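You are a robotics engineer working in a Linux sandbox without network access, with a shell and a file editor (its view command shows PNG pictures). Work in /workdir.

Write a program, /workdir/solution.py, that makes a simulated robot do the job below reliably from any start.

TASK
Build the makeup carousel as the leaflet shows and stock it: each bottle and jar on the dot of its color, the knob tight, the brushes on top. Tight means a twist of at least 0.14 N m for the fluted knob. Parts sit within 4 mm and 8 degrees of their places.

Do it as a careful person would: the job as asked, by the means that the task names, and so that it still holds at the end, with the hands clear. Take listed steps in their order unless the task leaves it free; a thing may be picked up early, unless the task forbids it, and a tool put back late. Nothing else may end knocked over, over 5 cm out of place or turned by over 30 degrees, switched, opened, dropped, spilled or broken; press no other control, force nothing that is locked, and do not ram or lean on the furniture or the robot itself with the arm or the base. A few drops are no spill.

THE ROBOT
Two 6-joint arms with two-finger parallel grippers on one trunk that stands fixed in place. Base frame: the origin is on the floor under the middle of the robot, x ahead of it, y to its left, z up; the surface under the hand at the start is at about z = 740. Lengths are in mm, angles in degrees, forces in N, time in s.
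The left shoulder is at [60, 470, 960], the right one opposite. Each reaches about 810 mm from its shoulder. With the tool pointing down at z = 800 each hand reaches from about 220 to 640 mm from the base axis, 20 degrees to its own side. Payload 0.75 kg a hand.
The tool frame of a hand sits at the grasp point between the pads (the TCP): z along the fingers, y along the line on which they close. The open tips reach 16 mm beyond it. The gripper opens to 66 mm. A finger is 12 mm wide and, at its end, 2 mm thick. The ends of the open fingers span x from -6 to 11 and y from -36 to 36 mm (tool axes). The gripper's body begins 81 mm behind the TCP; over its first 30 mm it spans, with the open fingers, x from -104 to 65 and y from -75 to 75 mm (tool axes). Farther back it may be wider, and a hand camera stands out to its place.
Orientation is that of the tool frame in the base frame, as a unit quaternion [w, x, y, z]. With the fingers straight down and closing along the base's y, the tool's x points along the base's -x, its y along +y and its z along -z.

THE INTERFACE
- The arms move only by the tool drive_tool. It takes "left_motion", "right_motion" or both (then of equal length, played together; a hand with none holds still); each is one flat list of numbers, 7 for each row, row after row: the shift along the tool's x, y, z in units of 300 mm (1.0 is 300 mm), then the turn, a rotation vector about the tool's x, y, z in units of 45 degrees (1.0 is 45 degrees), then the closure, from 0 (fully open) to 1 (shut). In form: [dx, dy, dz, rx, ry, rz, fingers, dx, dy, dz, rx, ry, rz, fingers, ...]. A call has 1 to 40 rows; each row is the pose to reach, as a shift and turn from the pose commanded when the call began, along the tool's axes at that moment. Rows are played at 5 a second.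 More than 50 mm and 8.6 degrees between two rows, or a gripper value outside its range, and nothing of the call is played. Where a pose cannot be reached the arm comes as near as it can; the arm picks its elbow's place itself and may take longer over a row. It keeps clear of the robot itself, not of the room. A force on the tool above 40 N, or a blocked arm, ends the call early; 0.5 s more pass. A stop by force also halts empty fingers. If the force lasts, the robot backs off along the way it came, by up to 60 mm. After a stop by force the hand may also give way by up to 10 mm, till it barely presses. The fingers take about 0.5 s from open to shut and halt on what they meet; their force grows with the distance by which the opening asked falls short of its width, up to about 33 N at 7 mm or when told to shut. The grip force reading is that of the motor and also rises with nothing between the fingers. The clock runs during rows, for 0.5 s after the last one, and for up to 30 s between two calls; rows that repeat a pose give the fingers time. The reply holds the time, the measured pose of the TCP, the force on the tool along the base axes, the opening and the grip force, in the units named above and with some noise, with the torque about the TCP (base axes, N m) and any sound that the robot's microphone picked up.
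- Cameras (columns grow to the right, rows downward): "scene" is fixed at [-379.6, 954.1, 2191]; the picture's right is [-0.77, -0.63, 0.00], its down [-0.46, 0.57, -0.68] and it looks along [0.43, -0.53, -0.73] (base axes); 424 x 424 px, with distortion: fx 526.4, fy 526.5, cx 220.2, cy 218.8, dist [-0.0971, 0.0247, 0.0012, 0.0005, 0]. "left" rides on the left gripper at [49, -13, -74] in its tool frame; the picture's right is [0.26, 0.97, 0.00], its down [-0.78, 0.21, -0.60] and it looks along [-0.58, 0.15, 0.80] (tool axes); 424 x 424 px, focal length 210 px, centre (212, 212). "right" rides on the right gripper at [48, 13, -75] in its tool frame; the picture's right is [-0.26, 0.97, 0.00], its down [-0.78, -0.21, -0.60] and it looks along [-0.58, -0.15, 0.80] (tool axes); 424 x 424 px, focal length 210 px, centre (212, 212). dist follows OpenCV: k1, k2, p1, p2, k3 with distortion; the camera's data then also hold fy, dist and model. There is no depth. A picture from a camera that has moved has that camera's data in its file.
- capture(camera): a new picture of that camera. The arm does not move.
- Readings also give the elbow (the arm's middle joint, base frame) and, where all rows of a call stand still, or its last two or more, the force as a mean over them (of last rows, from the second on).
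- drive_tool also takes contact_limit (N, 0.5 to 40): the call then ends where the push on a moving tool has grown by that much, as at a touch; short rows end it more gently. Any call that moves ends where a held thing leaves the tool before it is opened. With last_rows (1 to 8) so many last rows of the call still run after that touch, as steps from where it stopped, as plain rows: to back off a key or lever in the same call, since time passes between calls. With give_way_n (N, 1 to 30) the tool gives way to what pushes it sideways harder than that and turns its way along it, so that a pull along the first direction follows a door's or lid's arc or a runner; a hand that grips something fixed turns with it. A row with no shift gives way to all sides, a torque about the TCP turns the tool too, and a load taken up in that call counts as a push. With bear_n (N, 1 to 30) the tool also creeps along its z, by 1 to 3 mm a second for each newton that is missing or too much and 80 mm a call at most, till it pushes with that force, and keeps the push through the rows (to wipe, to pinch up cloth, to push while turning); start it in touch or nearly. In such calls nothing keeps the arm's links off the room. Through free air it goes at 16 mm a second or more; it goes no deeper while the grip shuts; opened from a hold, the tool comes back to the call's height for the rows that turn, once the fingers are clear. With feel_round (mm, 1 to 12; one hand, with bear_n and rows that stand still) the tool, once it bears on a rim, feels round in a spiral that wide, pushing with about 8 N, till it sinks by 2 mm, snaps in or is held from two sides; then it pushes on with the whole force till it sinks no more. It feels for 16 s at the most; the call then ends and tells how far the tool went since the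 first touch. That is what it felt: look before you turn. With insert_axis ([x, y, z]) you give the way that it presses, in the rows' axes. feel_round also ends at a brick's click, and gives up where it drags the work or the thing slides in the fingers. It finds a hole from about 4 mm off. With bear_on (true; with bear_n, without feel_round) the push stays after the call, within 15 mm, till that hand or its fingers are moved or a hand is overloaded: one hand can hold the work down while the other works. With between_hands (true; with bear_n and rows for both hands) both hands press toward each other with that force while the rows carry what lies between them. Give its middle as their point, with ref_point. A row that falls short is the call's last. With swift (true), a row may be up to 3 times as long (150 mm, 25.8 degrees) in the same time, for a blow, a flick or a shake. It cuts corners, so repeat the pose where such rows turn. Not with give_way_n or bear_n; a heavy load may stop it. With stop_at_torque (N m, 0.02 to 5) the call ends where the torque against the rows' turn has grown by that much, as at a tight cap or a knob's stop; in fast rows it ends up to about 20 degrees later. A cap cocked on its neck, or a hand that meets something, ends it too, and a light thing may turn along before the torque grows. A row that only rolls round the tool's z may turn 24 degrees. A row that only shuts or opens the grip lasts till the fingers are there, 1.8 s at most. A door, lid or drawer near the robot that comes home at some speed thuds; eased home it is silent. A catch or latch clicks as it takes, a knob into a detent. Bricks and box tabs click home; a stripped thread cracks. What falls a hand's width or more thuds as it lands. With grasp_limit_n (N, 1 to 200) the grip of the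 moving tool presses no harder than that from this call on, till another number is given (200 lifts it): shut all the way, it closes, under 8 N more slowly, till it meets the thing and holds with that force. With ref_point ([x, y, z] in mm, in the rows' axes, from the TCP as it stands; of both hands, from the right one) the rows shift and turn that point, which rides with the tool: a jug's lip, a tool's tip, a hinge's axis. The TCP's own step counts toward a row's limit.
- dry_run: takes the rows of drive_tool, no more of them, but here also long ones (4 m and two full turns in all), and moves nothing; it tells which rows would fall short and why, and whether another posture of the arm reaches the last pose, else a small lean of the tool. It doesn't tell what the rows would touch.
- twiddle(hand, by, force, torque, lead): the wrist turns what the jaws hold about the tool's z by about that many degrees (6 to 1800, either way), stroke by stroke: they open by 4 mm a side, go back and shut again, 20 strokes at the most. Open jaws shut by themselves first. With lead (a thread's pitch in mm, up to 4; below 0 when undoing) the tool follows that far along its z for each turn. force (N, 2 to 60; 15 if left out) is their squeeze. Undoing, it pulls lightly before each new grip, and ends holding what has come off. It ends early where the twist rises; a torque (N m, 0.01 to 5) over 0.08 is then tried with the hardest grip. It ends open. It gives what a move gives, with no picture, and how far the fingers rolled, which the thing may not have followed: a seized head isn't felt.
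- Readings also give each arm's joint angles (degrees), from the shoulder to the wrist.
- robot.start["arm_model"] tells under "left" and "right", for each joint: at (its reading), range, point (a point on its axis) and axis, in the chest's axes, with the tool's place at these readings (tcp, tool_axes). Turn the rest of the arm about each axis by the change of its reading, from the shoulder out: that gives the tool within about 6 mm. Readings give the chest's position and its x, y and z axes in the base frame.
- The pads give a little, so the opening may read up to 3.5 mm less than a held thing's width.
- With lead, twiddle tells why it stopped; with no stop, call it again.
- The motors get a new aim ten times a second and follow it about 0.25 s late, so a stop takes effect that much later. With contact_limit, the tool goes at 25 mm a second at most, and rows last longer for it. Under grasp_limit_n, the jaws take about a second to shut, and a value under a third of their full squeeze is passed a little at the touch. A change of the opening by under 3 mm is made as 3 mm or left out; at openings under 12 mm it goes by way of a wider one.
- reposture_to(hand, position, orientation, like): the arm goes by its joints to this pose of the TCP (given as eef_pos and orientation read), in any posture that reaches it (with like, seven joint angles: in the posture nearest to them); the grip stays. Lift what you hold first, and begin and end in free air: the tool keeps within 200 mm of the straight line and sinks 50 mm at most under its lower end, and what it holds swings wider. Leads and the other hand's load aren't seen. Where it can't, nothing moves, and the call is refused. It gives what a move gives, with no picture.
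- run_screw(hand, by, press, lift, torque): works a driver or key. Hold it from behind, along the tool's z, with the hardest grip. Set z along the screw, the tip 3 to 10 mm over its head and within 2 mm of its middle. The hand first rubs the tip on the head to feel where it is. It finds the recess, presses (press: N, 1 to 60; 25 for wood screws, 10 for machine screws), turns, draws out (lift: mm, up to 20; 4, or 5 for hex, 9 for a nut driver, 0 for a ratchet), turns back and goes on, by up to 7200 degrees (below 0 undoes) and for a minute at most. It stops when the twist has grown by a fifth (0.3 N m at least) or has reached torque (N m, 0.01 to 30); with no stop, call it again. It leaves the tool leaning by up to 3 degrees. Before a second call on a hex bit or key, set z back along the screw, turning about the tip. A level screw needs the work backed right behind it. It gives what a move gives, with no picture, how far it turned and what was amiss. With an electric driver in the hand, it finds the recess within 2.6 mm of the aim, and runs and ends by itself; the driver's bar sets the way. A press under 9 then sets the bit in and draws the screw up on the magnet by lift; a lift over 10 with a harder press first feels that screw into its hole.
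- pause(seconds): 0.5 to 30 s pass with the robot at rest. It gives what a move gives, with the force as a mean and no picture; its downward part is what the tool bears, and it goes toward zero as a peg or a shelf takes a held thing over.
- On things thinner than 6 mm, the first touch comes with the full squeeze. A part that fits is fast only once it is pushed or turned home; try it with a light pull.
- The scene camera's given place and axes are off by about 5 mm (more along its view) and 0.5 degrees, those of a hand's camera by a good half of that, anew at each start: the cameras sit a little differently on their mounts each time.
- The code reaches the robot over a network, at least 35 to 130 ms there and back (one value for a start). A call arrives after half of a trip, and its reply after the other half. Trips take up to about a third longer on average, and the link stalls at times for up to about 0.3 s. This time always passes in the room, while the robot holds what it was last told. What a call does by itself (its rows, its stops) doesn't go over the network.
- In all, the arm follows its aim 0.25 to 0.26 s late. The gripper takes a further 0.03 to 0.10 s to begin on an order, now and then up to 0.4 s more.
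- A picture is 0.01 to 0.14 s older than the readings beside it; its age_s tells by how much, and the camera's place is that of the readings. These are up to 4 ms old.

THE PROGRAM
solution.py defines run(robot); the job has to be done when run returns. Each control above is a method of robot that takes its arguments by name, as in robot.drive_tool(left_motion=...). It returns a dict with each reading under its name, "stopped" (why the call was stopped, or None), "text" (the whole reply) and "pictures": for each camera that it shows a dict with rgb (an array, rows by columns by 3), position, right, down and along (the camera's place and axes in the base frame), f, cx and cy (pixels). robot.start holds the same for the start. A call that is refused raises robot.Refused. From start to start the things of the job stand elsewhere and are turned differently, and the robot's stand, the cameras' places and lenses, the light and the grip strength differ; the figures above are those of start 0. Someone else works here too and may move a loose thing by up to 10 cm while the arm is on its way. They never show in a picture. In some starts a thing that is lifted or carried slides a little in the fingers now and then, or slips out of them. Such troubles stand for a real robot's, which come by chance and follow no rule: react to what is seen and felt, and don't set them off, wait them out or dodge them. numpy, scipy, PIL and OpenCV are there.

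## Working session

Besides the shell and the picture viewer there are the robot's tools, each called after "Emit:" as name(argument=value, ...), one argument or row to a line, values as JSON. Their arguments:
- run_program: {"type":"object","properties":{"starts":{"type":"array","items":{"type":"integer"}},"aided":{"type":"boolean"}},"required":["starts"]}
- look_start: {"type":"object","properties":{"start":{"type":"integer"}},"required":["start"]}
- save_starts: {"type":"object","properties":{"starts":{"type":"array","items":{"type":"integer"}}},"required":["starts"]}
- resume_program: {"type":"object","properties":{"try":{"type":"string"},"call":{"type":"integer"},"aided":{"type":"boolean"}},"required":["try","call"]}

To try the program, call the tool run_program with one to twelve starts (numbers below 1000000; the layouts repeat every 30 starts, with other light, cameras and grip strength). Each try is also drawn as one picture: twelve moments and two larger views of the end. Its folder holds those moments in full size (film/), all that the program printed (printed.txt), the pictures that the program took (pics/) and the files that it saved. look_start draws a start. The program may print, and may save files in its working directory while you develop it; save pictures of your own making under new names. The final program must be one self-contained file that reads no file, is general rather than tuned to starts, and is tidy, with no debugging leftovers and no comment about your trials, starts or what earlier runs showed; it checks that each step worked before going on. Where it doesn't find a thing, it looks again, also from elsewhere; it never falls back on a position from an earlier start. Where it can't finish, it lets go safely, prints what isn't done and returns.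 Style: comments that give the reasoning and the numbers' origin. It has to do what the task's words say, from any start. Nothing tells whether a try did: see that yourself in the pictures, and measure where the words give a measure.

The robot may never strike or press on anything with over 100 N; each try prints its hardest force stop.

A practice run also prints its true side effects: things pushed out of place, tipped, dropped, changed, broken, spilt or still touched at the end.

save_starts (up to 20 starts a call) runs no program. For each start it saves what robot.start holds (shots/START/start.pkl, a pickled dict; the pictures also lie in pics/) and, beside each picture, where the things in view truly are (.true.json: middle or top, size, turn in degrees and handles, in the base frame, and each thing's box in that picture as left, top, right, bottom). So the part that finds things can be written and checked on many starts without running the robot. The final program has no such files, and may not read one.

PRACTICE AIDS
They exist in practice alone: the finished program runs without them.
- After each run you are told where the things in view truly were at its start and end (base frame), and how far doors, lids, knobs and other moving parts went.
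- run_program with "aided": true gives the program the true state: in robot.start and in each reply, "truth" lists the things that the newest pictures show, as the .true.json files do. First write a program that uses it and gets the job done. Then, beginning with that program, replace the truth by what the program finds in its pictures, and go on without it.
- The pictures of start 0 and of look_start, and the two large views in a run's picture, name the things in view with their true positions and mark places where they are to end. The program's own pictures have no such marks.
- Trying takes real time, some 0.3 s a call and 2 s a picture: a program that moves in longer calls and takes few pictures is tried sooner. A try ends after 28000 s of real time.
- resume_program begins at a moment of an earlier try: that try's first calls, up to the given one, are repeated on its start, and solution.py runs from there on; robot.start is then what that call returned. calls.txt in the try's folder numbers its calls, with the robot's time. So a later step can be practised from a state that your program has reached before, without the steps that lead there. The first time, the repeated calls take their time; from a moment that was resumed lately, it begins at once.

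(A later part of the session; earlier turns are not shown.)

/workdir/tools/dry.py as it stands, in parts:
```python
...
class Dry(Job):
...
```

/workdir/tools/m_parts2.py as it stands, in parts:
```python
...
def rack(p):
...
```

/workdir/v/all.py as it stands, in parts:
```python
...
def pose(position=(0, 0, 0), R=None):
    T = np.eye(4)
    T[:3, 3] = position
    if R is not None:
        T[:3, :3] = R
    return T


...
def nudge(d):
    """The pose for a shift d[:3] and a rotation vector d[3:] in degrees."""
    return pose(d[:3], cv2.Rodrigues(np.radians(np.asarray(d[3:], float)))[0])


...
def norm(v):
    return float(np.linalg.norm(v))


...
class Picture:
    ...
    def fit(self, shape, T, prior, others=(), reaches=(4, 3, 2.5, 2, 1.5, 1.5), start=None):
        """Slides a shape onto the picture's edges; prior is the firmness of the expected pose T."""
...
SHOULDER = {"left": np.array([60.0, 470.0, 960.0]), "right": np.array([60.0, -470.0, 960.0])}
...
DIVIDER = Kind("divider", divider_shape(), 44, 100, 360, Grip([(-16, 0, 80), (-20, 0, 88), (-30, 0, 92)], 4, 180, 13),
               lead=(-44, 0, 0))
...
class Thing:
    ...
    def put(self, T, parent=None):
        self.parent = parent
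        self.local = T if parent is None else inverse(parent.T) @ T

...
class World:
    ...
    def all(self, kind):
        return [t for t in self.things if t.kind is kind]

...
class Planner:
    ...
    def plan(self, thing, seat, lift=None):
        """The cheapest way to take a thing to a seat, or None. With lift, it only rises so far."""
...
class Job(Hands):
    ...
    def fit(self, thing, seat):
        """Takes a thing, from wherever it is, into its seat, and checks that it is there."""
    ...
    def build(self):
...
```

```bash
cd /workdir && ls dev && cat dev/spy.py dev/full.py && cat dev/drop.py && sed -n 110,214p src/h_find.py
```

```text
body.py
drop.py
e1.py
e2.py
e3.py
e4.py
e5.py
e6.py
e7.py
e8.py
full.py
knob.py
slip.py
spy.py
survey.py
sv.py
import pickle, time, io, os, sys
np.set_printoptions(linewidth=200,suppress=True,precision=2)
class Spy:
    def __init__(s,robot):
        s._r=robot;s.start=robot.start;s.Refused=robot.Refused;s.n=0;s.f=open('log.pkl','wb');s.put(('start',{},robot.start))
    def put(s,x): pickle.dump(x,s.f);s.f.flush()
    def __getattr__(s,name):
        f=getattr(s._r,name)
        def call(**kw):
            r=f(**kw);s.n+=1;s.put((name,kw,r));return r
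        return call
def _kinds():
    return {('%s%d'%(k.name,k is EMPTY_RACK)):k for k in KIT+[DIVIDER,EMPTY_RACK]}
def save_state(obj,robot):
    class P(pickle.Pickler):
        def persistent_id(s,o):
            if o is robot: return 'robot'
            if isinstance(o,Kind): return '%s%d'%(o.name,o is EMPTY_RACK)
            if isinstance(o,type) and globals().get(o.__name__) is o and o.__module__==Kind.__module__: return 'class '+o.__name__
    f=io.BytesIO();P(f).dump(obj);return f.getvalue()
def load_state(b,robot):
    class U(pickle.Unpickler):
        def persistent_load(s,k): return robot if k=='robot' else Job if k=='class Slippy' else globals()[k[6:]] if k.startswith('class ') else _kinds()[k]
    h=U(io.BytesIO(b)).load();h.arms[0].mate,h.arms[1].mate=h.arms[::-1]
    for t in h.world.things: t.tried=getattr(t,'tried',[])
    return h
def harness(robot,body):
    import builtins,traceback,resource
    robot=Spy(robot);t0=time.time();count=collections.Counter();out=open('log.txt','w');said=[]
    def log(*a): builtins.print(robot.n,*a,file=out,flush=True)
    def say(*a): log('SAY',*a);said.append(' '.join(map(str,(robot.n,*a))))
    globals()['print']=say
    Eyes.log=lambda s,*a:log(*a)
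    def mark(s,k):
        count[k]+=1;k+=str(count[k]);robot.put({k:(robot.n,save_state(s,robot))})
        log('MARK',k,round(time.time()-t0),round(time.process_time()),resource.getrusage(0).ru_maxrss//1000)
    Eyes.mark=mark
    def seen(s): robot.capture(camera='scene');s.mark('trouble')
    Eyes.seen=seen
    try: body(robot)
    except Exception as e: log(traceback.format_exc());said.append('END %r %s'%(e,[f.name for f in traceback.extract_tb(e.__traceback__)][2:]))
    builtins.print(*[s[:110] for s in said[-3:]],sep='\n')
def run(robot):
    def body(robot):
        job=Job(robot)
        for phase in (job.build,job.leave):
            try: phase()
            except Trouble as trouble: print("Giving up: %s."%trouble)
        print("Not done: "+"; ".join(job.undone()) if job.undone() else "The carousel is built and stocked.")
    harness(robot,body)
def tell(job,robot,thing):
    r=robot.capture(camera='scene');word=thing.name.split()[-1]
    job.log('TRUTH',[(t['centre'],t.get('tilt')) for t in r.get('truth') or [] if word in t['name'] and norm(np.subtract(t['centre'][:2],thing.spot))<220],'MODEL',thing.ball[0].round(),round(lean_of(thing.T)))
def let_fall(job,arm,h,tilt,rs):
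    thing=arm.held;T=arm.T;depth=thing.depth(T);arm.line(raised(T,h),20);a=rs.uniform(0,6.28)
    if tilt: arm.line(arm.T@nudge((0,0,0,tilt*np.cos(a),tilt*np.sin(a),0)),20)
    arm.open_to(arm.gap+9);arm.held=None
    try: arm.line(raised(T,max(h+20,depth+12,85)),20)
    finally: arm.held=thing;arm.shut()
    if not arm.grips: raise Trouble('the %s slipped out of the fingers'%thing.name)
def run(robot):
    def body(robot):
        rs=np.random.RandomState(int(abs(np.asarray(robot.start['pictures']['scene']['rgb']).sum()))%10**6);done=set()
        class Slippy(Job):
            def pick(s,thing,plan):
                Job.pick(s,thing,plan)
                if thing.kind is DIVIDER and not done and rs.rand()<.2:
                    done.add(thing);h=rs.uniform(10,40);s.log('TEST drop',thing.name,round(h));let_fall(s,plan.arm,h,0,rs)
        Slippy.__qualname__='Slippy';globals()['Slippy']=Slippy
        job=Slippy(robot);job.find_kit();job.mark('survey');w=job.world
        job.find_kit=tuple
        kinds=[LACQUERS[rs.randint(2)],FOUNDATIONS[rs.randint(2)],PERFUME,COLUMN,BRUSH,BRUSH]
        for kind in [KNOB,JARS[rs.randint(2)]]+[kinds[i] for i in rs.permutation(6)[:2]]:
            thing=w.all(kind)[rs.randint(len(w.all(kind)))];n=[0];h,tilt=rs.uniform(50,110),rs.uniform(10,25)+20*(kind in SQUAT)
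            def step(thing):
                n[0]+=1
                if n[0]==1:
                    plan=job.planner.stowage(thing)[0];job.pick(thing,plan);let_fall(job,plan.arm,h,tilt,rs)
                tell(job,robot,thing);job.mark('found')
                for _ in range(3):
                    if thing.lies: job.stow(thing)
                if thing.lies: raise Trouble('still lies')
                if not job.spot(thing,job.view(job.planner.nearer_arm(thing.spot),thing.T[:3,3],260),8): raise Trouble('does not stand')
            job.log('TEST',thing.name,round(h),round(tilt));job.patience=40
            try: job.persist(step,thing);job.log('RESULT ok',thing.name,n[0])
            except Trouble as e:
                job.log('RESULT failed',thing.name,e)
                for arm in job.arms:
                    if arm.held: job.release(arm,arm.held.T)
            tell(job,robot,thing);job.mark('tested')
        job.patience=12
        for phase in (job.build,job.leave):
            try: phase()
            except Trouble as trouble: print("Giving up: %s."%trouble)
        print("Not done: "+"; ".join(job.undone()) if job.undone() else "The carousel is built and stocked.")
    harness(robot,body)
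        for spot in seeds:
            for _ in range(3):   # uphill, until the best spot is no longer at the grid's border
                near = grid(spot, (step, step), step / 5)
                scores = agreement(near, 1)
                spot, moved = near[scores.argmax()], np.abs(near[scores.argmax()] - spot).max()
                if moved < 0.7 * step:
                    break
            if all(norm(spot - other) > step / 4 for _, other in found):
                found.append((scores.max(), spot))
        return sorted(found, key=lambda offer: -offer[0])


def lump(paint, radius, z0, z1):
    s = Shape()
    s.solid(paint, prism(polygon(radius), z0, z1))
    return s


def rack_proxy():
    s = lump("pink", 40, 30, 80)
    s.solid(None, prism(rectangle(104, 116), 0, 20))
    return s


FOOT = Kind("foot", foot_shape(), 75, 52, 0, Grip([(0, 0, 38)], 16, 0), 0.0)   # it is never lifted
RING = Kind("glide ring", ring_shape(), 28, 12, 0, Grip([(0, 0, 10.5)], 56, 0))
TURNTABLE = Kind("turntable", turntable_shape(), 113, 38, 360, Grip([(0, 0, 19)], 24, 90), 0.35)
JARS = [Kind(p + " jar", jar_shape(p), 20.5, 40.7, 0, Grip([(0, 0, 29)], 40.8, 0)) for p in ("yellow", "teal")]
LACQUERS = [Kind(p + " lacquer", lacquer_shape(p), 15, 74, 0, Grip([(0, 0, 56)], 16.2, 0)) for p in ("purple", "red")]
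PERFUME = Kind("perfume", bottle_shape("blue", 45, 23.4, 56, "gold", 79), 26, 79, 180, Grip([(0, 0, 71)], 19, 0))
FOUNDATIONS = [Kind(p + " foundation", bottle_shape(p, 27.3, 27.3, 59.4, "black", 83), 20, 83, 90,
                    Grip([(0, 0, 75)], 19, 0)) for p in ("tan", "brown")]
COLUMN = Kind("column", column_shape(), 24, 122, 90, Grip([(0, 0, 82)], 46, 90), 0.1)
DIVIDER = Kind("divider", divider_shape(), 44, 100, 360, Grip([(-16, 0, 80), (-20, 0, 88), (-30, 0, 92)], 4, 180, 13),
               lead=(-44, 0, 0))
DECK = Kind("deck", deck_shape(), 70, 20, 90, Grip([(*at, 17.5) for at in CUPS], 30, 0), 0.12)
KNOB = Kind("knob", knob_shape(), 14.8, 37, 0, Grip([(0, 0, 26)], 29.6, 0))
BRUSH = Kind("brush", brush_shape(), 17.3, 70, 0, Grip([(0, 0, 57)], 34.8, 0, 15))
RACK = Kind("rack", rack_shape(RACK_SLOTS), 70, 104, 180, proxy=rack_proxy())
EMPTY_RACK = Kind("rack", rack_shape(), 78, 20, 360, proxy=lump("rack", 52, 0, 20))
# In the order of the search: a thing that has the colours of another comes after it.
KIT = [TURNTABLE, FOOT, DECK, RACK, PERFUME, *LACQUERS, *JARS, *FOUNDATIONS, *[BRUSH] * 4, RING, COLUMN, KNOB]


QUARTERS = [upright(0, 0, 0, yaw) for yaw in range(0, 360, 90)]


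def toppled(kind, paint, middles, height, rolls=(0,), slope=0):
    """How a part lies once it has fallen over. It is looked for by the paint that it has round a
    point, one of middles mm up its axis, which is then height mm above the table. Returns a kind
    that stands for this patch of paint, and the part's poses in that kind's frame."""
    patch = Kind(kind.name, kind.shape, height, 2 * height, proxy=lump(paint, 0.9 * height, 0, 1.8 * height))
    rests = [quarter @ pose(UP * height, turn(1, 90 - slope) @ turn(2, roll)) @ pose(-UP * middle)
             for quarter, roll, middle in itertools.product(QUARTERS, rolls, middles)]
    return patch, rests + [pose(UP * kind.height, turn(1, 180))] * (kind in SQUAT)


SQUAT = [*JARS, KNOB]   # these can also come to stand on their heads
TOPPLED = {PERFUME: [toppled(PERFUME, "blue", [28], 11.7, [90]), toppled(PERFUME, "blue", [28], 22.5)],
           COLUMN: [toppled(COLUMN, "white", [36, 66], 22.5, [0, 34, 56])],
           KNOB: [toppled(KNOB, "gold", [24], 14.5)],
           BRUSH: [toppled(BRUSH, "bristle", [58], 16.6, slope=5)],
           **{kind: [toppled(kind, kind.name.split()[0], [middle], height)] for kinds, middle, height in
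              ((JARS, 16, 20), (LACQUERS, 19, 15), (FOUNDATIONS, 30, 13.7)) for kind in kinds}}
# How far up its axis a toppled part can be held, if its usual grip is out of reach.
BELLY = {PERFUME: 28, COLUMN: 45, KNOB: 10, BRUSH: 20,
         **dict.fromkeys(JARS + LACQUERS, 18), **dict.fromkeys(FOUNDATIONS, 25)}


# ----------------------------------------------------------------------------- the survey

LANDMARKS = [FOOT, TURNTABLE, DECK, PERFUME, *LACQUERS, FOUNDATIONS[0]]   # none is like anything else


def finger_sighting(pictures, gap):
    """Where the camera sits on its mount. The fingers are all that stays sharp in a mean picture."""
    first = pictures[0]
    mean = Picture(dict(first.data, rgb=np.mean([p.data["rgb"] for p in pictures], 0)), first.calibration, first.q)
    fit = mean.fit(fingers_shape(gap), inverse(camera_mount(first.calibration.side)),
                   firmness(Calibration.SPREAD[12:]), reaches=(24, 16, 10, 6, 4, 3, 2, 1.5, 1.5))
    if fit.match < 0.7:
        raise Trouble("a hand camera does not show its fingers where they should be")
    return Sighting(first.calibration, first.q, None, fit)


def colour_sightings(pictures):
    """Rough bearings of the landmarks, picture by picture, for a first calibration."""
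    sightings, places = [], {}
    for kind in LANDMARKS:
        found = [(*kind.likely_spots([p])[0], p) for p in pictures]
        scores, spots = np.array([f[0] for f in found]), np.array([f[1] for f in found])
        # Uncalibrated views of one thing lie up to some 60 mm apart.
        friends = (np.linalg.norm(spots[:, None] - spots, axis=2) < 60) & (scores > 0.5)
        group = np.flatnonzero(friends[(friends @ scores ** 4).argmax()])
        if len(group) < 2:
            continue
        places[kind] = upright(*spots[group].mean(0), TABLE_Z)
        for i in group:
            p = found[i][2]
            T = inverse(p.camera) @ upright(*spots[i], TABLE_Z)
            ray = unit(inverse(T)[:3, 3])
            info = np.zeros((6, 6))
            info[:3, :3] = (np.eye(3) - 0.99 * np.outer(ray, ray)) / 4.0 ** 2
            sightings.append(Sighting(p.calibration, p.q, kind, Fit(T, info, 1.0, 1.0)))
    return sightings, places
```

```bash
cd /workdir && cat tools/dry.py | head -60; cat tools/rs.py; cat tools/lib.py; grep -l "divider slipped" runs/*/printed.txt
```

```text
"""whole job, planning only, on the true layouts"""
from t10 import *
import traceback,os
class Robot:
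    Refused=KeyError
class DryArm(Arm):
    def __init__(s,side):
        s.side=side;s.skew=None;s.mate=None;s.calibration=Calibration(side);s.held=None;s.gap=66;s.q=solve_joints(side,rest_pose(side));s.closure=0;s.aim=s.q;s.bias=np.zeros(6)
        s.reply=collections.defaultdict(int);s.width=s.wide=4
    def track(s,readings,free=True):
        for q in readings:
            assert np.isfinite(q).all()
            if q[2]<8 or q[1]>69.8 or abs(q[5])>173 or q[4]>124 or q[4]<6 or abs(q[3])>130: s.job.warn.add('limit %s %s'%(s.job.now,q.round()//10*10))
        if np.abs(np.diff([s.q]+list(readings),axis=0)).max()>25: s.job.warn.add('jump '+s.job.now)
        s.q=readings[-1];s.job.rows+=len(readings)
    def open_to(s,gap): s.closure=1-min(gap,OPEN)/OPEN;s.gap=gap if gap else s.wide-1
    def shut(s,f=0): s.open_to(0)
    def relax(s): pass
    def roll(s,a): return 0
    def look(s): return None
    def take_aim(s): pass
class Dry(Job):
    def __init__(s,n):
        h=load_state(open('/workdir/v/sv%d.pkl'%n,'rb').read(),None);s.world=h.world;s.arms=[DryArm('left'),DryArm('right')]
        for a,b in zip(s.arms,h.arms): a.calibration=b.calibration;a.calibration.values[1]+=float(os.environ.get("SH",0));a.q=a.reading_for(rest_pose(a.side))
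        s.planner=Planner(s.world,s.arms);s.tight=False;s.patience=40;s.out=[];s.warn=set();s.rows=0;s.now=''
        for a in s.arms: a.job=s
        s.arms[0].mate,s.arms[1].mate=s.arms[::-1]
    def survey(s,a): pass
    def seen(s): raise
    def gauge(s,arm,t):
        for a in(50,-50): s.view(arm,t.T[:3,3],220,a)
        return []
    def mark(s,k): pass
    def log(s,*a):
        if a[0] in('plan','stow'): s.out.append('%s%s:%s%.0f'%('>'*(a[0]=='stow'),a[1].split()[-1][:3],a[2][0],a[3]))
    def spot(s,*a): return True
    def see_held(s,*a): return 0
    def realign(s,*a): pass
    def post(s,arm,seat):
        T=s.planner.lookout(arm.mate,arm,seat)
        if T is None: s.warn.add('no lookout');return
        cam=(T@camera_mount('left'))[:3,3]-carry(seat.T,(0,0,100));s.out.append('[%d %.2f]'%(norm(cam),abs(unit(cam)@seat.T[:3,1])));s.travel(arm.mate,T)
    def pick(s,thing,plan): s.now=thing.name;plan.arm.wide=plan.width;super().pick(thing,plan)
    def release(s,arm,*a): super().release(arm,*a);arm.wide=4
    def see_pressing(s,*a): return np.zeros(6),0
    def lower(s,arm,seat): arm.line(s.at(arm,seat,0));return 0
    def check_seated(s,*a): pass
    def knob_height(s,*a): return 0
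    def stroke(s,*a): return True
World.dot_colours=lambda s,p:[np.array(PAINTS[k]) for k in 'yellow teal purple red blue tan brown'.split()[::1]]
if __name__=='__main__':
    for n in map(int,sys.argv[1:]):
        t0=time.time();j=Dry(n);err=''
        try: j.build()
        except Trouble as e: err='TROUBLE %s %s %s'%(j.now,e,[f.name for f in traceback.extract_tb(e.__traceback__)][2:])
        except Exception: err=traceback.format_exc()[-600:]
        f=j.world.one(FOOT).spot;print(n,[round(norm(f-SHOULDER[s][:2])) for s in SHOULDER],*j.out,j.rows,round(time.time()-t0),sorted(j.warn)[:3] or '',err,flush=True)
"""replays the survey of a logged run offline; caches the Job"""
from lib import *
import os
RUNS={int(r.split('start')[1]):r for r in ['025_start3','024_start7','027_start5']+[os.path.basename(p) for p in sorted(glob.glob('/workdir/runs/02[89]*')+glob.glob('/workdir/runs/030*'))]}
class Replay:
    Refused=KeyError
    def __init__(s,L): s.log=L['log'];s.start=s.log[0][2];s.i=0
    def capture(s,camera):
        s.i=next(i for i in range(s.i+1,len(s.log)) if s.log[i][0]=='capture');return s.log[s.i][2]
    def drive_tool(s,**kw):
        nxt=next((i for i in range(s.i+1,len(s.log)) if s.log[i][0]=='capture'),len(s.log))
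        side='left' if 'left_motion' in kw else 'right'
        ok=[i for i in range(s.i+1,nxt) if side+'_motion' in s.log[i][1]]
        return s.log[ok[-1]][2] if ok else s.log[max(i for i in range(s.i+1) if s.log[i][0]!='capture')][2]
Eyes.log=lambda s,*a:None
Eyes.mark=lambda s,*a:None
def replay(run):
    L=load(run);h=Job(Replay(L));P=[];tour=h.tour
    h.tour=lambda arm,a=0:(P.extend(tour(arm)),P[-9:])[1]
    try: h.survey(0);err=''
    except Trouble as e: err=str(e)
    del h.tour
    return h,P,L,err
NAMES={'foot':'carousel foot','ring':'glide ring','turntable':'big turntable','deck':'top deck','column':'grooved column','perfume':'perfume bottle','jar':'balm jar','lacquer':'nail lacquer','foundation':'foundation bottle','brush':'kabuki brush','divider':'divider'}
def compare(h,L):
    tr=[]
    for n,kw,r in L['log'][:49]: tr+=r.get('truth') or []
    A=[];B=[];N=[];un=[]
    for t in h.world.things:
        c=[x for x in tr if x['name']==NAMES.get(t.name.split()[-1])]
        if c:
            b=min(c,key=lambda x:norm(x['centre'][:2]-t.spot))
            if norm(b['centre'][:2]-t.spot)<30: A.append(t.spot);B.append(b['centre'][:2]);N.append((t,b));continue
        if t.kind not in(EMPTY_RACK,KNOB): un.append((t.name,t.spot.round()))
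    A=np.array(A);B=np.array(B);a=A-A.mean(0);b=B-B.mean(0);th=np.degrees(np.arctan2((a[:,0]*b[:,1]-a[:,1]*b[:,0]).sum(),(a*b).sum()));res=np.linalg.norm(a@turn(2,th)[:2,:2].T-b,axis=1)
    yaw=[(t.name,round(wrap(yaw_of(t.T)+th-b['yaw'],min(t.kind.period,90)))) for t,b in N if t.kind.period]
    return 'shift',(B-A).mean(0),round(th,1),'max',res.max().round(1),N[res.argmax()][0].name,'yaw',[y for y in yaw if abs(y[1])>2],un
if __name__=='__main__':
    for n in map(int,sys.argv[1:]):
        t0=time.time();h,P,L,err=replay(RUNS.get(n) or os.path.basename(glob.glob('/workdir/runs/*_start%d'%n)[-1]));print(n,err,*compare(h,L),round(time.time()-t0),flush=True)
        if not err: open('/workdir/v/sv%d.pkl'%n,'wb').write(save_state(h,h.arms[0].robot))
import sys,pickle,glob,time,json
sys.path.insert(0,'/workdir/tools')
from mont import mont
exec(compile(''.join(open(f).read() for f in sorted(glob.glob('/workdir/src/*.py'))),'/workdir/v/all.py','exec'))
open('/workdir/v/all.py','w').write(''.join(open(f).read() for f in sorted(glob.glob('/workdir/src/*.py'))))
np.set_printoptions(linewidth=200,suppress=True,precision=2)
def draw(p,items,size=620,box=None,gamma=.8):
    px=np.vstack([p.outline(m[s],T)[0] for sh,T in items for m,s in [p.visible(sh,T)]]+[np.zeros((0,2))])
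    if box is None: c=(px.min(0)+px.max(0))/2;r=(px.max(0)-px.min(0)).max()/2+8
    else: c=np.array(box[:2],float);r=box[2]
    z=size/2/r;M=np.array([[z,0,size/2-z*c[0]],[0,z,size/2-z*c[1]]])
    im=cv2.warpAffine((255*(np.asarray(p.data['rgb'])[...,::-1]/255)**gamma).astype('u1'),M,(size,size),flags=cv2.INTER_CUBIC)
    for q in px: cv2.circle(im,tuple(np.rint((q*z+M[:,2])*16).astype(int)),14,(0,0,255),-1,cv2.LINE_AA,4)
    return im
def survey_pictures(L):
    cal={s:Calibration(s) for s in SHOULDER};P=[];S0=[]
    for side in cal:
        S=[s for s in L["shots"] if s[0]==side];d=dict(S[0][3]["pictures"][side]);d["rgb"]=np.mean([s[3]["pictures"][side]["rgb"] for s in S],0)
        f=Picture(d,None,None).fit(fingers_shape(S[0][2]),inverse(camera_mount(side)),firmness(Calibration.SPREAD[12:]),reaches=(24,16,10,6,4,3,2,1.5,1.5))
        S0.append(Sighting(cal[side],S[0][1],None,f))
    adjust(S0,{})
    for side,q,gap,r in L["shots"]:
        p=Picture(r["pictures"][side],cal[side],q);p.cover_fingers(gap);P.append(p)
    return cal,P,S0
def load(run):
    f=open(f'/workdir/runs/{run}/log.pkl','rb');x=pickle.load(f);n=int(run.split('start')[1])
    if isinstance(x,dict): return dict(x,n=n)
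    L=dict(log=[x],states={},base=0,n=n)
    while 1:
        try: x=pickle.load(f)
        except Exception: return L
        L['states'].update(x) if isinstance(x,dict) else L['log'].append(x)
def truth(L):
    out={}
    for n,kw,r in L['log']:
        for t in r.get('truth') or []: out[(t['name'],*t['centre'])]=t
    return list(out.values())
exec(open('/workdir/dev/spy.py').read())
def state(run,key): return load_state(load(run)['states'][key][1],None)
def shots(run,h=None):
    """{call number: Picture} with the calibration of the run's last state"""
    L=load(run);h=h or load_state(list(L['states'].values())[-1][1],None);cal={a.side:a.calibration for a in h.arms};out={};last=L['log'][0][2]
    for i,(n,kw,r) in enumerate(L['log']):
        if n=='capture' and kw['camera']!='scene':
            s=kw['camera'];p=Picture(r['pictures'][s],cal[s],read_joints(s,last));p.gap=last[s+'_finger_gap'];p.cover_fingers(p.gap);out[i+L['base']]=p
        elif 'time' in r and 'left_eef_pos' in r: last=r
    return out
def bgr(p): return np.asarray(p.data['rgb'])[...,::-1].astype('u1').copy()
runs/040_start69/printed.txt
runs/040_start75/printed.txt
runs/040_start84/printed.txt
runs/041_start69/printed.txt
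runs/041_start89/printed.txt
runs/042_start36/printed.txt
runs/042_start38/printed.txt
runs/042_start49/printed.txt
runs/042_start50/printed.txt
runs/045_start124/printed.txt
```

```bash
cd /workdir && ls v/sv*.pkl | wc -l && cat src/d_view.py && cat src/f_cal.py | sed -n 1,87p
```

```text
52


# ------------------------------------------------------------------------------ pictures

FAINTEST_EDGE = 4.0   # grey levels a pixel: about twice what the grain makes
EDGE_NOISE = 0.8      # px; neighbouring points err together, so more than one point's scatter

# Each paint's log(R/G), log(B/G) and log brightness, less those of the table top, which takes
# out a camera's cast and exposure.
GREY = np.array([0.09, 0.11])
PAINTS = {"table": (0, 0, -0.05), "white": (0.09, 0.11, 0.1), "steel": (0.09, 0.12, 0.1), "black": (0.09, 0.08, -1.2),
          "gold": (0.29, -0.33, -0.1), "pink": (0.37, 0.16, 0), "rack": (0.17, 0.14, -0.2),
          "red": (0.95, 0.12, -0.6), "purple": (0.37, 0.68, -0.45), "yellow": (0.21, -0.6, -0.4),
          "teal": (-0.52, 0.04, -0.55), "blue": (-0.25, 0.41, -0.15), "tan": (0.27, -0.145, -0.1),
          "brown": (0.43, -0.23, -0.7), "bristle": (0.38, -0.08, -0.4)}

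# A fitted pose, its inverse covariance, the share of the visible outline that lies on edges,
# and the share of the outline that is visible.
Fit = collections.namedtuple("Fit", "T info match visible")


def evidence(fit):
    """How much speaks for a fit. About a quarter of any outline finds edges by chance."""
    return fit.visible * (fit.match - 0.25)


def tint(rgb):
    logs = np.log(np.asarray(rgb, np.float32) + 4)
    return np.stack([logs[..., 0] - logs[..., 1], logs[..., 2] - logs[..., 1], logs.mean(-1)], -1)


def likeness(tints, paint):
    """From 0 to 1, how well tints (relative to the table's) go with a paint."""
    if paint == "ground":   # the table, or the robot's black plate behind it
        return np.maximum(likeness(tints, "table"), 0.6 * likeness(tints, "black"))
    ideal = np.array(PAINTS[paint], np.float32)
    off = tints - ideal
    if paint == "black":
        return np.clip((-0.5 - tints[..., 2]) / 0.4, 0, 1) * (np.abs(off[..., :2]).max(-1) < 0.25)
    # Gloss, shade and blur change a paint's saturation and brightness much more than its hue.
    depth = norm(ideal[:2] - GREY)
    x, y = unit(ideal[:2] - GREY) if depth > 0.05 else (1, 0)
    miss = (((off[..., 0] * x + off[..., 1] * y) / (0.04 + 0.45 * depth ** 1.5)) ** 2
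            + ((off[..., 1] * x - off[..., 0] * y) / (0.04 + 0.07 * depth)) ** 2 + (off[..., 2] / 0.6) ** 2)
    return 1 / (1 + (miss / 2) ** 2)


class Picture:
    """One picture of a hand camera, with the arm's calibration and its joint readings then."""

    def __init__(self, data, calibration, q):
        self.data, self.calibration, self.q = data, calibration, q
        self.skew = np.zeros(3)   # a correction of the camera's place
        self.focal = data["f"]
        # The given centre counts from the picture's corner, arrays from the first pixel's middle.
        self.centre = np.array([data["cx"], data["cy"]]) - 0.5
        self.smooth = self.blurred(0.6)
        self.open = np.ones(self.smooth.shape[:2], bool)

    def blurred(self, by):
        return cv2.GaussianBlur(np.asarray(self.data["rgb"], np.float32), (0, 0), by)

    @property
    def camera(self):
        return shifted(self.calibration.tool(self.q) @ self.calibration.mount(), self.skew)

    def slopes(self):
        soft = self.blurred(1.0)
        return (np.stack([cv2.Sobel(soft, -1, 1, 0), cv2.Sobel(soft, -1, 0, 1)], -1) / 8).astype(np.float16)

    def tints(self):
        soft = self.blurred(1.0)
        tints = tint(soft)
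        red, blue = tints[..., 0], tints[..., 1]
        green = self.open & (np.abs(red + blue + 0.25) < 0.12) & (np.abs(red - blue - 0.08) < 0.32)
        tints -= np.median(tints[green], 0) if green.sum() > 500 else np.float32((-0.04, -0.2, 4.85))
        # An overexposed pixel has lost the camera's cast along with its colour.
        tints[(soft.min(-1) > 215) & (soft.max(-1) > 243)] = PAINTS["white"]
        return tints

    def clear_of(self, bodies):
        """The pixels that show none of some convex bodies, given by points in the camera's frame."""
        covered = np.zeros(self.open.shape, np.uint8)
        for points in bodies:
            cv2.fillConvexPoly(covered, cv2.convexHull(np.rint(self.project(points)).astype(np.int32)), 1)
        return cv2.dilate(covered, np.ones((5, 5), np.uint8)) == 0

    def cover_fingers(self, gap):
        self.open = self.clear_of(carry(inverse(self.calibration.mount()), corners) for corners in fingers(gap))
        self.open[-42:] = False   # the gripper's rail

    def without(self, things):
        """A copy that leaves out what these things account for."""
        bodies = [carry(inverse(self.camera) @ t.T, t.kind.balls[:, :3]) for t in things]
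        rest = copy.copy(self)
        rest.tints, rest.slopes = self.tints, self.slopes
        rest.open = self.open & self.clear_of(points for points in bodies if points[:, 2].min() > 20)
        return rest

    def project(self, points):
        return points[..., :2] / np.maximum(points[..., 2:], 1.0) * self.focal + self.centre

    def rays(self, pixels):
        flat = (np.asarray(pixels, float) - self.centre) / self.focal
        return np.concatenate([flat, np.ones_like(flat[..., :1])], -1)

    def shows(self, pixels):
        i = np.rint(pixels).astype(int)
        size = np.array(self.open.shape[::-1])
        inside = ((i >= 3) & (i < size - 3)).all(-1)
        i = np.clip(i, 0, size - 1)
        return inside & self.open[i[..., 1], i[..., 0]]

    def sample(self, pixels):
        pixels = pixels.astype(np.float32)
        return cv2.remap(self.smooth, pixels[..., 0], pixels[..., 1], cv2.INTER_CUBIC, borderMode=cv2.BORDER_REPLICATE)

    def outline(self, marks, T):
        """Pixels and inward normals of edge points of a part at T (in the camera's frame)."""
        points = carry(T, marks[:, :3])
        pixels = self.project(points)
        run = self.project(points + marks[:, 3:6] @ T[:3, :3].T) - pixels
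        return pixels, unit(run)[:, ::-1] * (1, -1), np.linalg.norm(run, axis=1) * points[:, 2] / self.focal

    def visible(self, shape, T, others=(), most=4000):
        """Which of a shape's edge points this picture shows; others are (shape, pose) in the way."""
        eye = inverse(T)[:3, 3]
        marks = shape.edges(eye)
        marks = marks[::1 + len(marks) // most]
        pixels, _, length = self.outline(marks, T)
        seen = self.shows(pixels) & (length > 0.12) & (carry(T, marks[:, :3])[:, 2] > 15)
        for other, where in [(shape, T), *others]:
            i = np.flatnonzero(seen)
            back = inverse(where)
            seen[i] = ~other.hides(carry(back @ T, marks[i, :3]), back[:3, 3])
        return marks, seen

    def edge_strength(self, pixels, normals, cues, steps):
        """Colour slope across each edge at the given steps along its normal."""
        along = normals[:, ::-1] * (1, -1)
        grid = pixels[:, None] + np.r_[steps[0] - 0.5, steps, steps[-1] + 0.5][:, None] * normals[:, None]
        colour = sum(self.sample(grid + k * along[:, None]) for k in (-1, 0, 1)) / 3
        slope = colour[:, 2:] - colour[:, :-2]
        agrees = (slope * cues[:, None]).sum(-1) >= 0
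        return np.linalg.norm(slope, axis=-1) * agrees

    def nearest_edges(self, pixels, normals, cues, reach):
        """How far along each normal the likeliest edge lies, and its strength (0 for none)."""
        steps = np.arange(-np.ceil(reach) - 0.5, np.ceil(reach) + 0.6, 0.5)
        s = self.edge_strength(pixels, normals, cues, steps)
        before, here, after = s[:, :-2], s[:, 1:-1], s[:, 2:]
        peak = (here >= before) & (here > after) & (here > FAINTEST_EDGE)
        merit = peak * np.sqrt(here) * np.exp(-0.5 * (steps[1:-1] / (0.6 * reach)) ** 2)
        row, k = np.arange(len(s)), merit.argmax(1)
        a, b, c = before[row, k], here[row, k], after[row, k]
        fine = np.clip(0.25 * (a - c) / np.minimum(a - 2 * b + c, -1e-6), -0.25, 0.25)
        return steps[1:-1][k] + fine, b * peak[row, k]

    def fit(self, shape, T, prior, others=(), reaches=(4, 3, 2.5, 2, 1.5, 1.5), start=None):
        """Slides a shape onto the picture's edges; prior is the firmness of the expected pose T."""
        expected, T = T, T if start is None else start
        for i, reach in enumerate(reaches):
            if i % 3 == 0:
                marks, seen = self.visible(shape, T, others)
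                marks = marks[seen]
            if len(marks) < 12:
                return Fit(T, np.zeros((6, 6)), 0.0, 0.0)
            pixels, normals, _ = self.outline(marks, T)
            points = carry(T, marks[:, :3])
            # Close up, the shapes' own errors of about 0.6 mm are more than a pixel.
            slack = np.clip(0.6 * self.focal / points[:, 2], 0.9, 1.8)
            reach = max(reach, np.median(slack) + 0.6)
            gaps, strength = self.nearest_edges(pixels, normals, marks[:, 6:], reach)
            pull = np.c_[normals, -(normals * points[:, :2]).sum(1) / points[:, 2]] * self.focal / points[:, 2:]
            pull = pull @ T[:3, :3]
            J = np.c_[pull, np.radians(np.cross(marks[:, :3], pull))]
            step, back = np.zeros(6), offset(T, expected)
            for _ in range(3):
                miss = gaps - J @ step
                weight = np.minimum(strength / 15, 1) / (1 + (miss * 4 / reach) ** 2) / EDGE_NOISE ** 2
                info = J.T @ (J * weight[:, None])
                step = np.linalg.solve(info + prior, J.T @ (weight * gaps) + prior @ back)
            T = T @ nudge(step)
        return Fit(T, info, float(np.mean((strength > 0) & (np.abs(miss) < slack))), len(marks) / len(seen))

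    def search(self, shape, guesses, span, others=()):
        """Slides each guess by up to span pixels onto the most edges. Returns (score, pose) of each."""
        results = []
        for T in guesses:
            marks, seen = self.visible(shape, T, others, most=400)
            marks = marks[seen]
            if len(marks) < 12:
                results.append((0.0, T))
                continue
            pixels, normals, _ = self.outline(marks, T)
            grid = np.rint(pixels).astype(int)[:, :, None] + np.arange(-span, span + 1)
            grid = np.clip(grid, 0, len(self.open) - 1)
            slope = np.einsum("nvuck,nk->nvuc", self.slopes[grid[:, 1, :, None], grid[:, 0, None, :]], normals)
            agrees = np.einsum("nvuc,nc->nvu", slope, marks[:, 6:]) >= 0
            score = (np.minimum(np.linalg.norm(slope, axis=-1), 12) * agrees).mean(0)
            v, u = np.unravel_index(score.argmax(), score.shape)
            results.append((score.max(), self.slid(T, pixels.mean(0), (u - span, v - span))))
        return results

    def paint_match(self, shape, T, height):
        """From 0 to 1, how well the colours along a solid part's axis go with its paints."""
        points = np.outer(np.linspace(0.1, 0.95, 18) * height, UP)
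        pixels = np.rint(self.project(carry(T, points))).astype(int)
        paints = [shape.solids[k][0] for k in shape.cast(points, inverse(T)[:3, 3])[0]]
        alike = [likeness(self.tints[v, u], paint) for (u, v), paint in zip(pixels, paints)
                 if paint and self.shows(np.array([u, v]))]
        return np.mean(alike or [0.85])   # with no paint in sight, what a true match mostly gets

    def slid(self, T, pixel, by):
        """The pose T, swung about the camera so that its picture moves by so many pixels."""
        swing = np.cross(unit(self.rays(pixel)), unit(self.rays(np.add(pixel, by))))
        return nudge(np.r_[0, 0, 0, np.degrees(swing)]) @ T

# --------------------------------------------------------------------------- calibration

class Calibration:
    """How an arm truly lies, given its readings.

    The values are six joint offsets, six flex rates (degrees per N m of weight) and the camera's
    displacement on its mount. Their spreads follow from the stated errors: some degrees at the
    fingertips, and a good half of 5 mm and 0.5 degrees for the mount.
    """
    SPREAD = np.array([1.5, 0.7, 1.0, 3.0, 1.5, 1.5, 1e-3, 0.04, 0.2, 0.3, 0.3, 1e-3, 4, 3, 5, 0.3, 0.3, 0.3])

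    def __init__(self, side):
        self.side = side
        self.values = np.zeros(18)
        self.sag = 0.0   # how much lower the hand lies near the table than the values have it

    def true_joints(self, q):
        return q + self.values[:6] + self.values[6:12] * gravity_load(self.side, q)

    def tool(self, q):
        return raised(chain(self.side, self.true_joints(q))[0], -self.sag)

    def mount(self):
        return nudge(self.values[12:]) @ camera_mount(self.side)

    def reading_for(self, T):
        """The joint readings at which the tool truly lies at T, or None."""
        q = solve_joints(self.side, raised(T, self.sag))
        if q is None:
            return None
        rough = q - self.values[:6]
        return rough - self.values[6:12] * gravity_load(self.side, rough)

    def sensitivity(self, q):
        """The camera's nudge, in the tool's frame, for a unit of each value."""
        J = jacobian(self.side, self.true_joints(q))
        return np.hstack([J, J * gravity_load(self.side, q), np.eye(6)])


# What a camera saw: the arm's calibration and joint readings, a key for the part (None for the
# arm's own fingers), and the part's fit in the camera's frame.
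Sighting = collections.namedtuple("Sighting", "calibration q key fit")
ON_TABLE = (300, 300, 0.4, 0.2, 0.2, 60)   # spreads of a part that stands on the table


def adjust(sightings, places):
    """Solves for the arms' calibrations and the places of the parts (a dict of poses) together."""
    owners = list(dict.fromkeys(s.calibration for s in sightings))
    column = {c: 18 * i for i, c in enumerate(owners)}
    column.update({key: 18 * len(owners) + 6 * i for i, key in enumerate(places)})
    size = 18 * len(owners) + 6 * len(places)
    level = {key: upright(*T[:2, 3], T[2, 3], yaw_of(T)) for key, T in places.items()}
    for tolerance in (1e3, 100, 30, 10, 10):
        H, g = np.zeros((size, size)), np.zeros(size)
        for c in owners:
            i = slice(column[c], column[c] + 18)
            H[i, i], g[i] = np.diag(c.SPREAD ** -2.0), -c.values / c.SPREAD ** 2
        for key, T in places.items():
            i = slice(column[key], column[key] + 6)
            H[i, i] = firmness(ON_TABLE)
            g[i] = H[i, i] @ offset(T, level[key])
        for c, q, key, fit in sightings:
            J = np.zeros((6, size))
            in_tool = np.eye(4) if key is None else inverse(c.tool(q)) @ places[key]
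            if key is None:
                J[:, column[c] + 12:column[c] + 18] = -np.eye(6)
            else:
                J[:, column[c]:column[c] + 18] = -transfer(inverse(in_tool)) @ c.sensitivity(q)
                J[:, column[key]:column[key] + 6] = np.eye(6)
            # Even a perfect fit leaves the readings' noise, about 0.3 mm and 0.08 degrees, and
            # blur falsifies a part's size, and with it its distance and lean, a little.
            noise = np.linalg.inv(firmness((0.3, 0.3, 0.3, 0.08, 0.08, 0.08), inverse(fit.T)))
            if key is not None:
                ray = np.r_[0.015 * inverse(fit.T)[:3, 3], 0, 0, 0]
                noise += np.outer(ray, ray) + np.diag([0, 0, 0, 0.3, 0.3, 0])
            info = np.linalg.solve(np.eye(6) + fit.info @ noise, fit.info)
            miss = offset(inverse(c.mount()) @ in_tool, fit.T)
            info = info / (1 + miss @ info @ miss / tolerance)   # a sighting that is far off counts for less
            H += J.T @ info @ J
            g += J.T @ info @ miss
        step = np.linalg.solve(H, g)
        for c in owners:
            c.values += step[column[c]:column[c] + 18]
        for key in places:
            places[key] = places[key] @ nudge(step[column[key]:column[key] + 6])
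```

```bash
cd /workdir && for r in 042_start36 042_start38 042_start49 042_start50 041_start69 041_start89; do echo == $r; grep -n -A9 "TEST drop divider" runs/$r/log.txt | cut -c1-150; done
```

```text
== 042_start36
299:657 TEST drop divider 35
300-661 SAY Try 1 with the divider: the divider slipped out of the fingers.
301-662 MARK trouble6 1167 117 249
302-670 spot rack [-0.45 -0.17 -0.18  0.1 ] 0.9 0.4
303-670 lean 0 [22.82 10.43 11.  ]
304-670 lean 0 [23.44  5.98  7.  ]
305-670 lean 0 [21.47  6.73  8.15]
306-670 lean 0 [22.07  4.65  5.5 ]
307-670 plan divider right 3.2 20
308-673 spot rack [ 0.57 -0.03 -0.33 -0.19] 0.96 0.31
== 042_start38
348:742 TEST drop divider 17
349-746 SAY Try 1 with the divider: the divider slipped out of the fingers.
350-747 MARK trouble6 1283 124 249
351-754 spot rack [-0.38 -0.13  0.17 -0.11] 0.9 0.4
352-754 lean 0 [22.67 13.21  9.48]
353-754 lean 0 [23.44  6.94  7.78]
354-754 lean 0 [22.67  9.7   9.27]
355-754 lean 0 [22.73  6.58  5.71]
356-754 plan divider right 3.2 20
357-756 spot rack [-0.94  0.1   0.25  0.07] 0.85 0.27
== 042_start49
360:782 TEST drop divider 37
361-786 SAY Try 1 with the divider: the divider slipped out of the fingers.
362-787 MARK trouble5 1430 116 267
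363-794 spot rack [ 0.46  0.32 -0.14  0.39] 0.84 0.44
364-794 lean 0 [21.49 12.63 13.3 ]
365-794 lean 0 [22.57 15.77 18.17]
366-794 plan divider right 1.7 20
367-797 spot rack [-0.14 -0.22 -0.21 -0.16] 0.95 0.49
368-799 spot rack [-0.13 -0.08 -0.32  0.06] 0.92 0.45
369-803 grip 2.7 [-0.5   0.29 -0.21  0.04 -0.18 -0.26]
== 042_start50
412:841 TEST drop divider 18
413-845 SAY Try 1 with the divider: the divider slipped out of the fingers.
414-846 MARK trouble5 1506 102 249
415-853 spot rack [-0.02  0.05 -0.    0.08] 0.79 0.68
416-853 lean 6 [15.57 18.64  7.91]
417-853 plan divider right 1.2 10
418-856 spot rack [-0.06 -0.38  0.02 -0.09] 0.85 0.55
419-858 spot rack [-0.23  0.02 -0.02 -0.01] 0.84 0.53
420-862 grip 2.9 [ 0.41 -0.98  0.7   0.29  0.04 -0.1 ]
421-868 spot turntable [ 0.42 -0.46  0.07  0.04] 0.83 0.2
== 041_start69
269:506 TEST drop divider 13 10
270-510 SAY Try 1 with the divider: the divider slipped out of the fingers.
271-511 MARK trouble1 1151 55 247
272-518 spot rack [-0.01  0.18  0.05  0.  ] 0.9 0.48
273-518 lean 0 [22.19 11.72 12.76]
274-518 lean 0 [23.39 10.61  8.49]
275-518 plan divider right 1.5 10
276-521 spot rack [ 0.14  0.08  0.09 -0.18] 0.91 0.44
277-523 spot rack [-0.07 -0.    0.04  0.08] 0.91 0.44
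278-527 grip 2.8 [ 0.13 -0.3  -0.73  0.15 -0.11 -0.03]
--
310:567 TEST drop divider 20 10
311-571 SAY Try 1 with the divider: the divider slipped out of the fingers.
312-572 MARK trouble2 1296 58 247
313-579 spot rack [-0.01 -0.05 -0.    0.13] 0.81 0.57
314-579 lean 0 [11.47  7.49  5.62]
315-579 plan divider right 1.3 10
316-582 spot rack [0.41 0.05 0.   0.06] 0.9 0.6
317-584 spot rack [-0.48 -0.01  0.01 -0.04] 0.83 0.63
318-588 grip 2.8 [-0.1  -0.53  0.1  -0.07 -0.06 -0.26]
319-594 spot turntable [-0.89  0.19 -0.19 -0.72] 0.86 0.26
== 041_start89
225:469 TEST drop divider 18 20
226-473 SAY Try 1 with the divider: the divider slipped out of the fingers.
227-474 MARK trouble2 914 46 249
228-481 spot rack [ 0.35 -0.27 -0.18  0.36] 0.9 0.42
229-481 lean 0 [22.47  7.97 10.35]
230-481 lean 0 [23.11  6.48  7.21]
231-481 lean 0 [22.81 10.79  6.09]
232-481 lean 0 [23.26  5.69  5.94]
233-481 plan divider right 2.9 20
234-483 spot rack [ 0.24  0.27 -0.35 -0.1 ] 0.9 0.27
```

```bash
cd /workdir && ls v/sv*.pkl | tr '\n' ' '; cat > tools/dv.py <<'E'
"""plans for a divider that has fallen back crooked, on all layouts"""
from dry import *
def upto(n):
    j=Dry(n);real=j.fit_all
    class Stop(Exception): pass
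    def fa(things,seats):
        things=list(things)
        if things[0].kind is DIVIDER: j.grooves=list(seats);raise Stop
        real(things,seats)
    j.fit_all=fa
    try: j.build()
    except Stop: pass
    del j.fit_all
    return j
def crooked(home,shift,lean,up):
    # bottom edge rests on the slot's floor with one corner and on the slot's end
    if not shift: return home@nudge((0,0,0,lean,0,0))
    w=np.sign(shift);corner=np.array([-44*w,0,0]);th=np.degrees(np.arctan2(15.75,89-abs(shift)))
    return home@nudge((0,0,0,lean,0,0))@pose(corner+(shift,0,0))@nudge((0,0,0,0,-w*th,0))@pose(-corner)
if __name__=='__main__':
  for n in map(int,sys.argv[1:]):
    j=upto(n);things=list(j.world.all(DIVIDER));seats=j.grooves;rack=things[0].parent;out=[]
    while things:
        plans=[[j.planner.plan(t,s) for s in seats] for t in things]
        costs=np.array([[p.cost if p else 100 for p in r] for r in plans])
        a,b=max(zip(*linear_sum_assignment(costs)),key=lambda p:costs[p]%100)
        t=things.pop(a);s=seats.pop(b);home=t.T;w=np.sign(home[:2,0]@(t.spot-SHOULDER['right'][:2]));r=[]
        for sh,le in ((0,6),(0,-6),(20*w,0),(20*w,6),(20*w,-6)):
            t.put(crooked(home,sh,le,0),rack);p=j.planner.plan(t,s);r.append('-' if p is None else '%.0f'%p.cost)
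        t.put(home,rack);out.append('%.0f:'%costs[a,b]+','.join(r));j.fit(t,s)
    print(n,round(norm(rack.spot-SHOULDER['right'][:2])),*out,flush=True)
E
cd tools; (timeout 560 python3 dv.py 4 0 1 2 3 5 6 > ../v/o1.txt 2>&1 &) ; timeout 560 python3 dv.py 7 8 9 10 11 12 13 > ../v/o2.txt 2>&1; sleep 5; cat ../v/o1.txt ../v/o2.txt
```

```text
v/sv0.pkl v/sv1.pkl v/sv10.pkl v/sv100.pkl v/sv101.pkl v/sv102.pkl v/sv103.pkl v/sv104.pkl v/sv105.pkl v/sv106.pkl v/sv107.pkl v/sv108.pkl v/sv109.pkl v/sv11.pkl v/sv12.pkl v/sv13.pkl v/sv14.pkl v/sv15.pkl v/sv16.pkl v/sv17.pkl v/sv18.pkl v/sv19.pkl v/sv2.pkl v/sv20.pkl v/sv21.pkl v/sv22.pkl v/sv23.pkl v/sv24.pkl v/sv25.pkl v/sv26.pkl v/sv27.pkl v/sv28.pkl v/sv29.pkl v/sv3.pkl v/sv4.pkl v/sv5.pkl v/sv6.pkl v/sv60.pkl v/sv61.pkl v/sv62.pkl v/sv66.pkl v/sv68.pkl v/sv7.pkl v/sv70.pkl v/sv71.pkl v/sv8.pkl v/sv80.pkl v/sv82.pkl v/sv84.pkl v/sv86.pkl v/sv87.pkl v/sv9.pkl 4 585 3:-,1,2,-,1 3:-,-,2,-,- 1:1,1,1,1,1 1:1,1,1,1,1
0 438 3:-,1,2,-,1 3:-,-,2,-,- 1:1,2,2,2,2 1:1,1,1,2,1
1 440 3:-,1,2,-,1 3:-,-,2,5,5 2:2,2,2,2,2 0:1,1,0,1,0
2 506 3:-,-,2,-,- 3:-,1,2,-,1 1:1,1,1,1,2 1:1,1,1,1,1
3 512 3:-,-,2,-,- 3:-,2,2,7,2 1:1,1,1,1,1 0:1,1,0,1,0
5 471 3:-,2,3,-,2 3:-,1,2,-,1 3:1,-,2,1,- 2:2,2,2,2,2
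6 487 3:-,1,2,-,1 3:-,-,2,-,- 1:1,1,1,1,2 1:1,1,1,1,1
7 424 3:-,1,2,-,1 3:-,-,2,7,- 1:1,1,1,2,2 1:1,1,1,1,1
8 596 3:-,-,2,-,- 3:-,1,2,-,1 2:2,2,1,2,1 1:2,2,1,1,1
9 491 3:-,1,2,8,1 3:-,-,2,-,- 1:1,1,1,1,2 1:1,1,1,1,1
10 499 3:-,1,2,-,1 3:-,-,2,-,- 1:1,1,1,1,2 1:1,1,1,1,1
11 522 3:-,1,2,-,1 3:-,-,2,-,- 1:2,2,1,2,2 1:1,2,1,1,1
12 543 3:-,1,2,-,1 3:-,-,2,-,- 1:1,1,1,1,2 1:1,1,1,1,1
13 538 3:-,-,2,-,- 3:-,1,2,-,1 1:1,2,1,1,1 1:1,1,1,1,1
```

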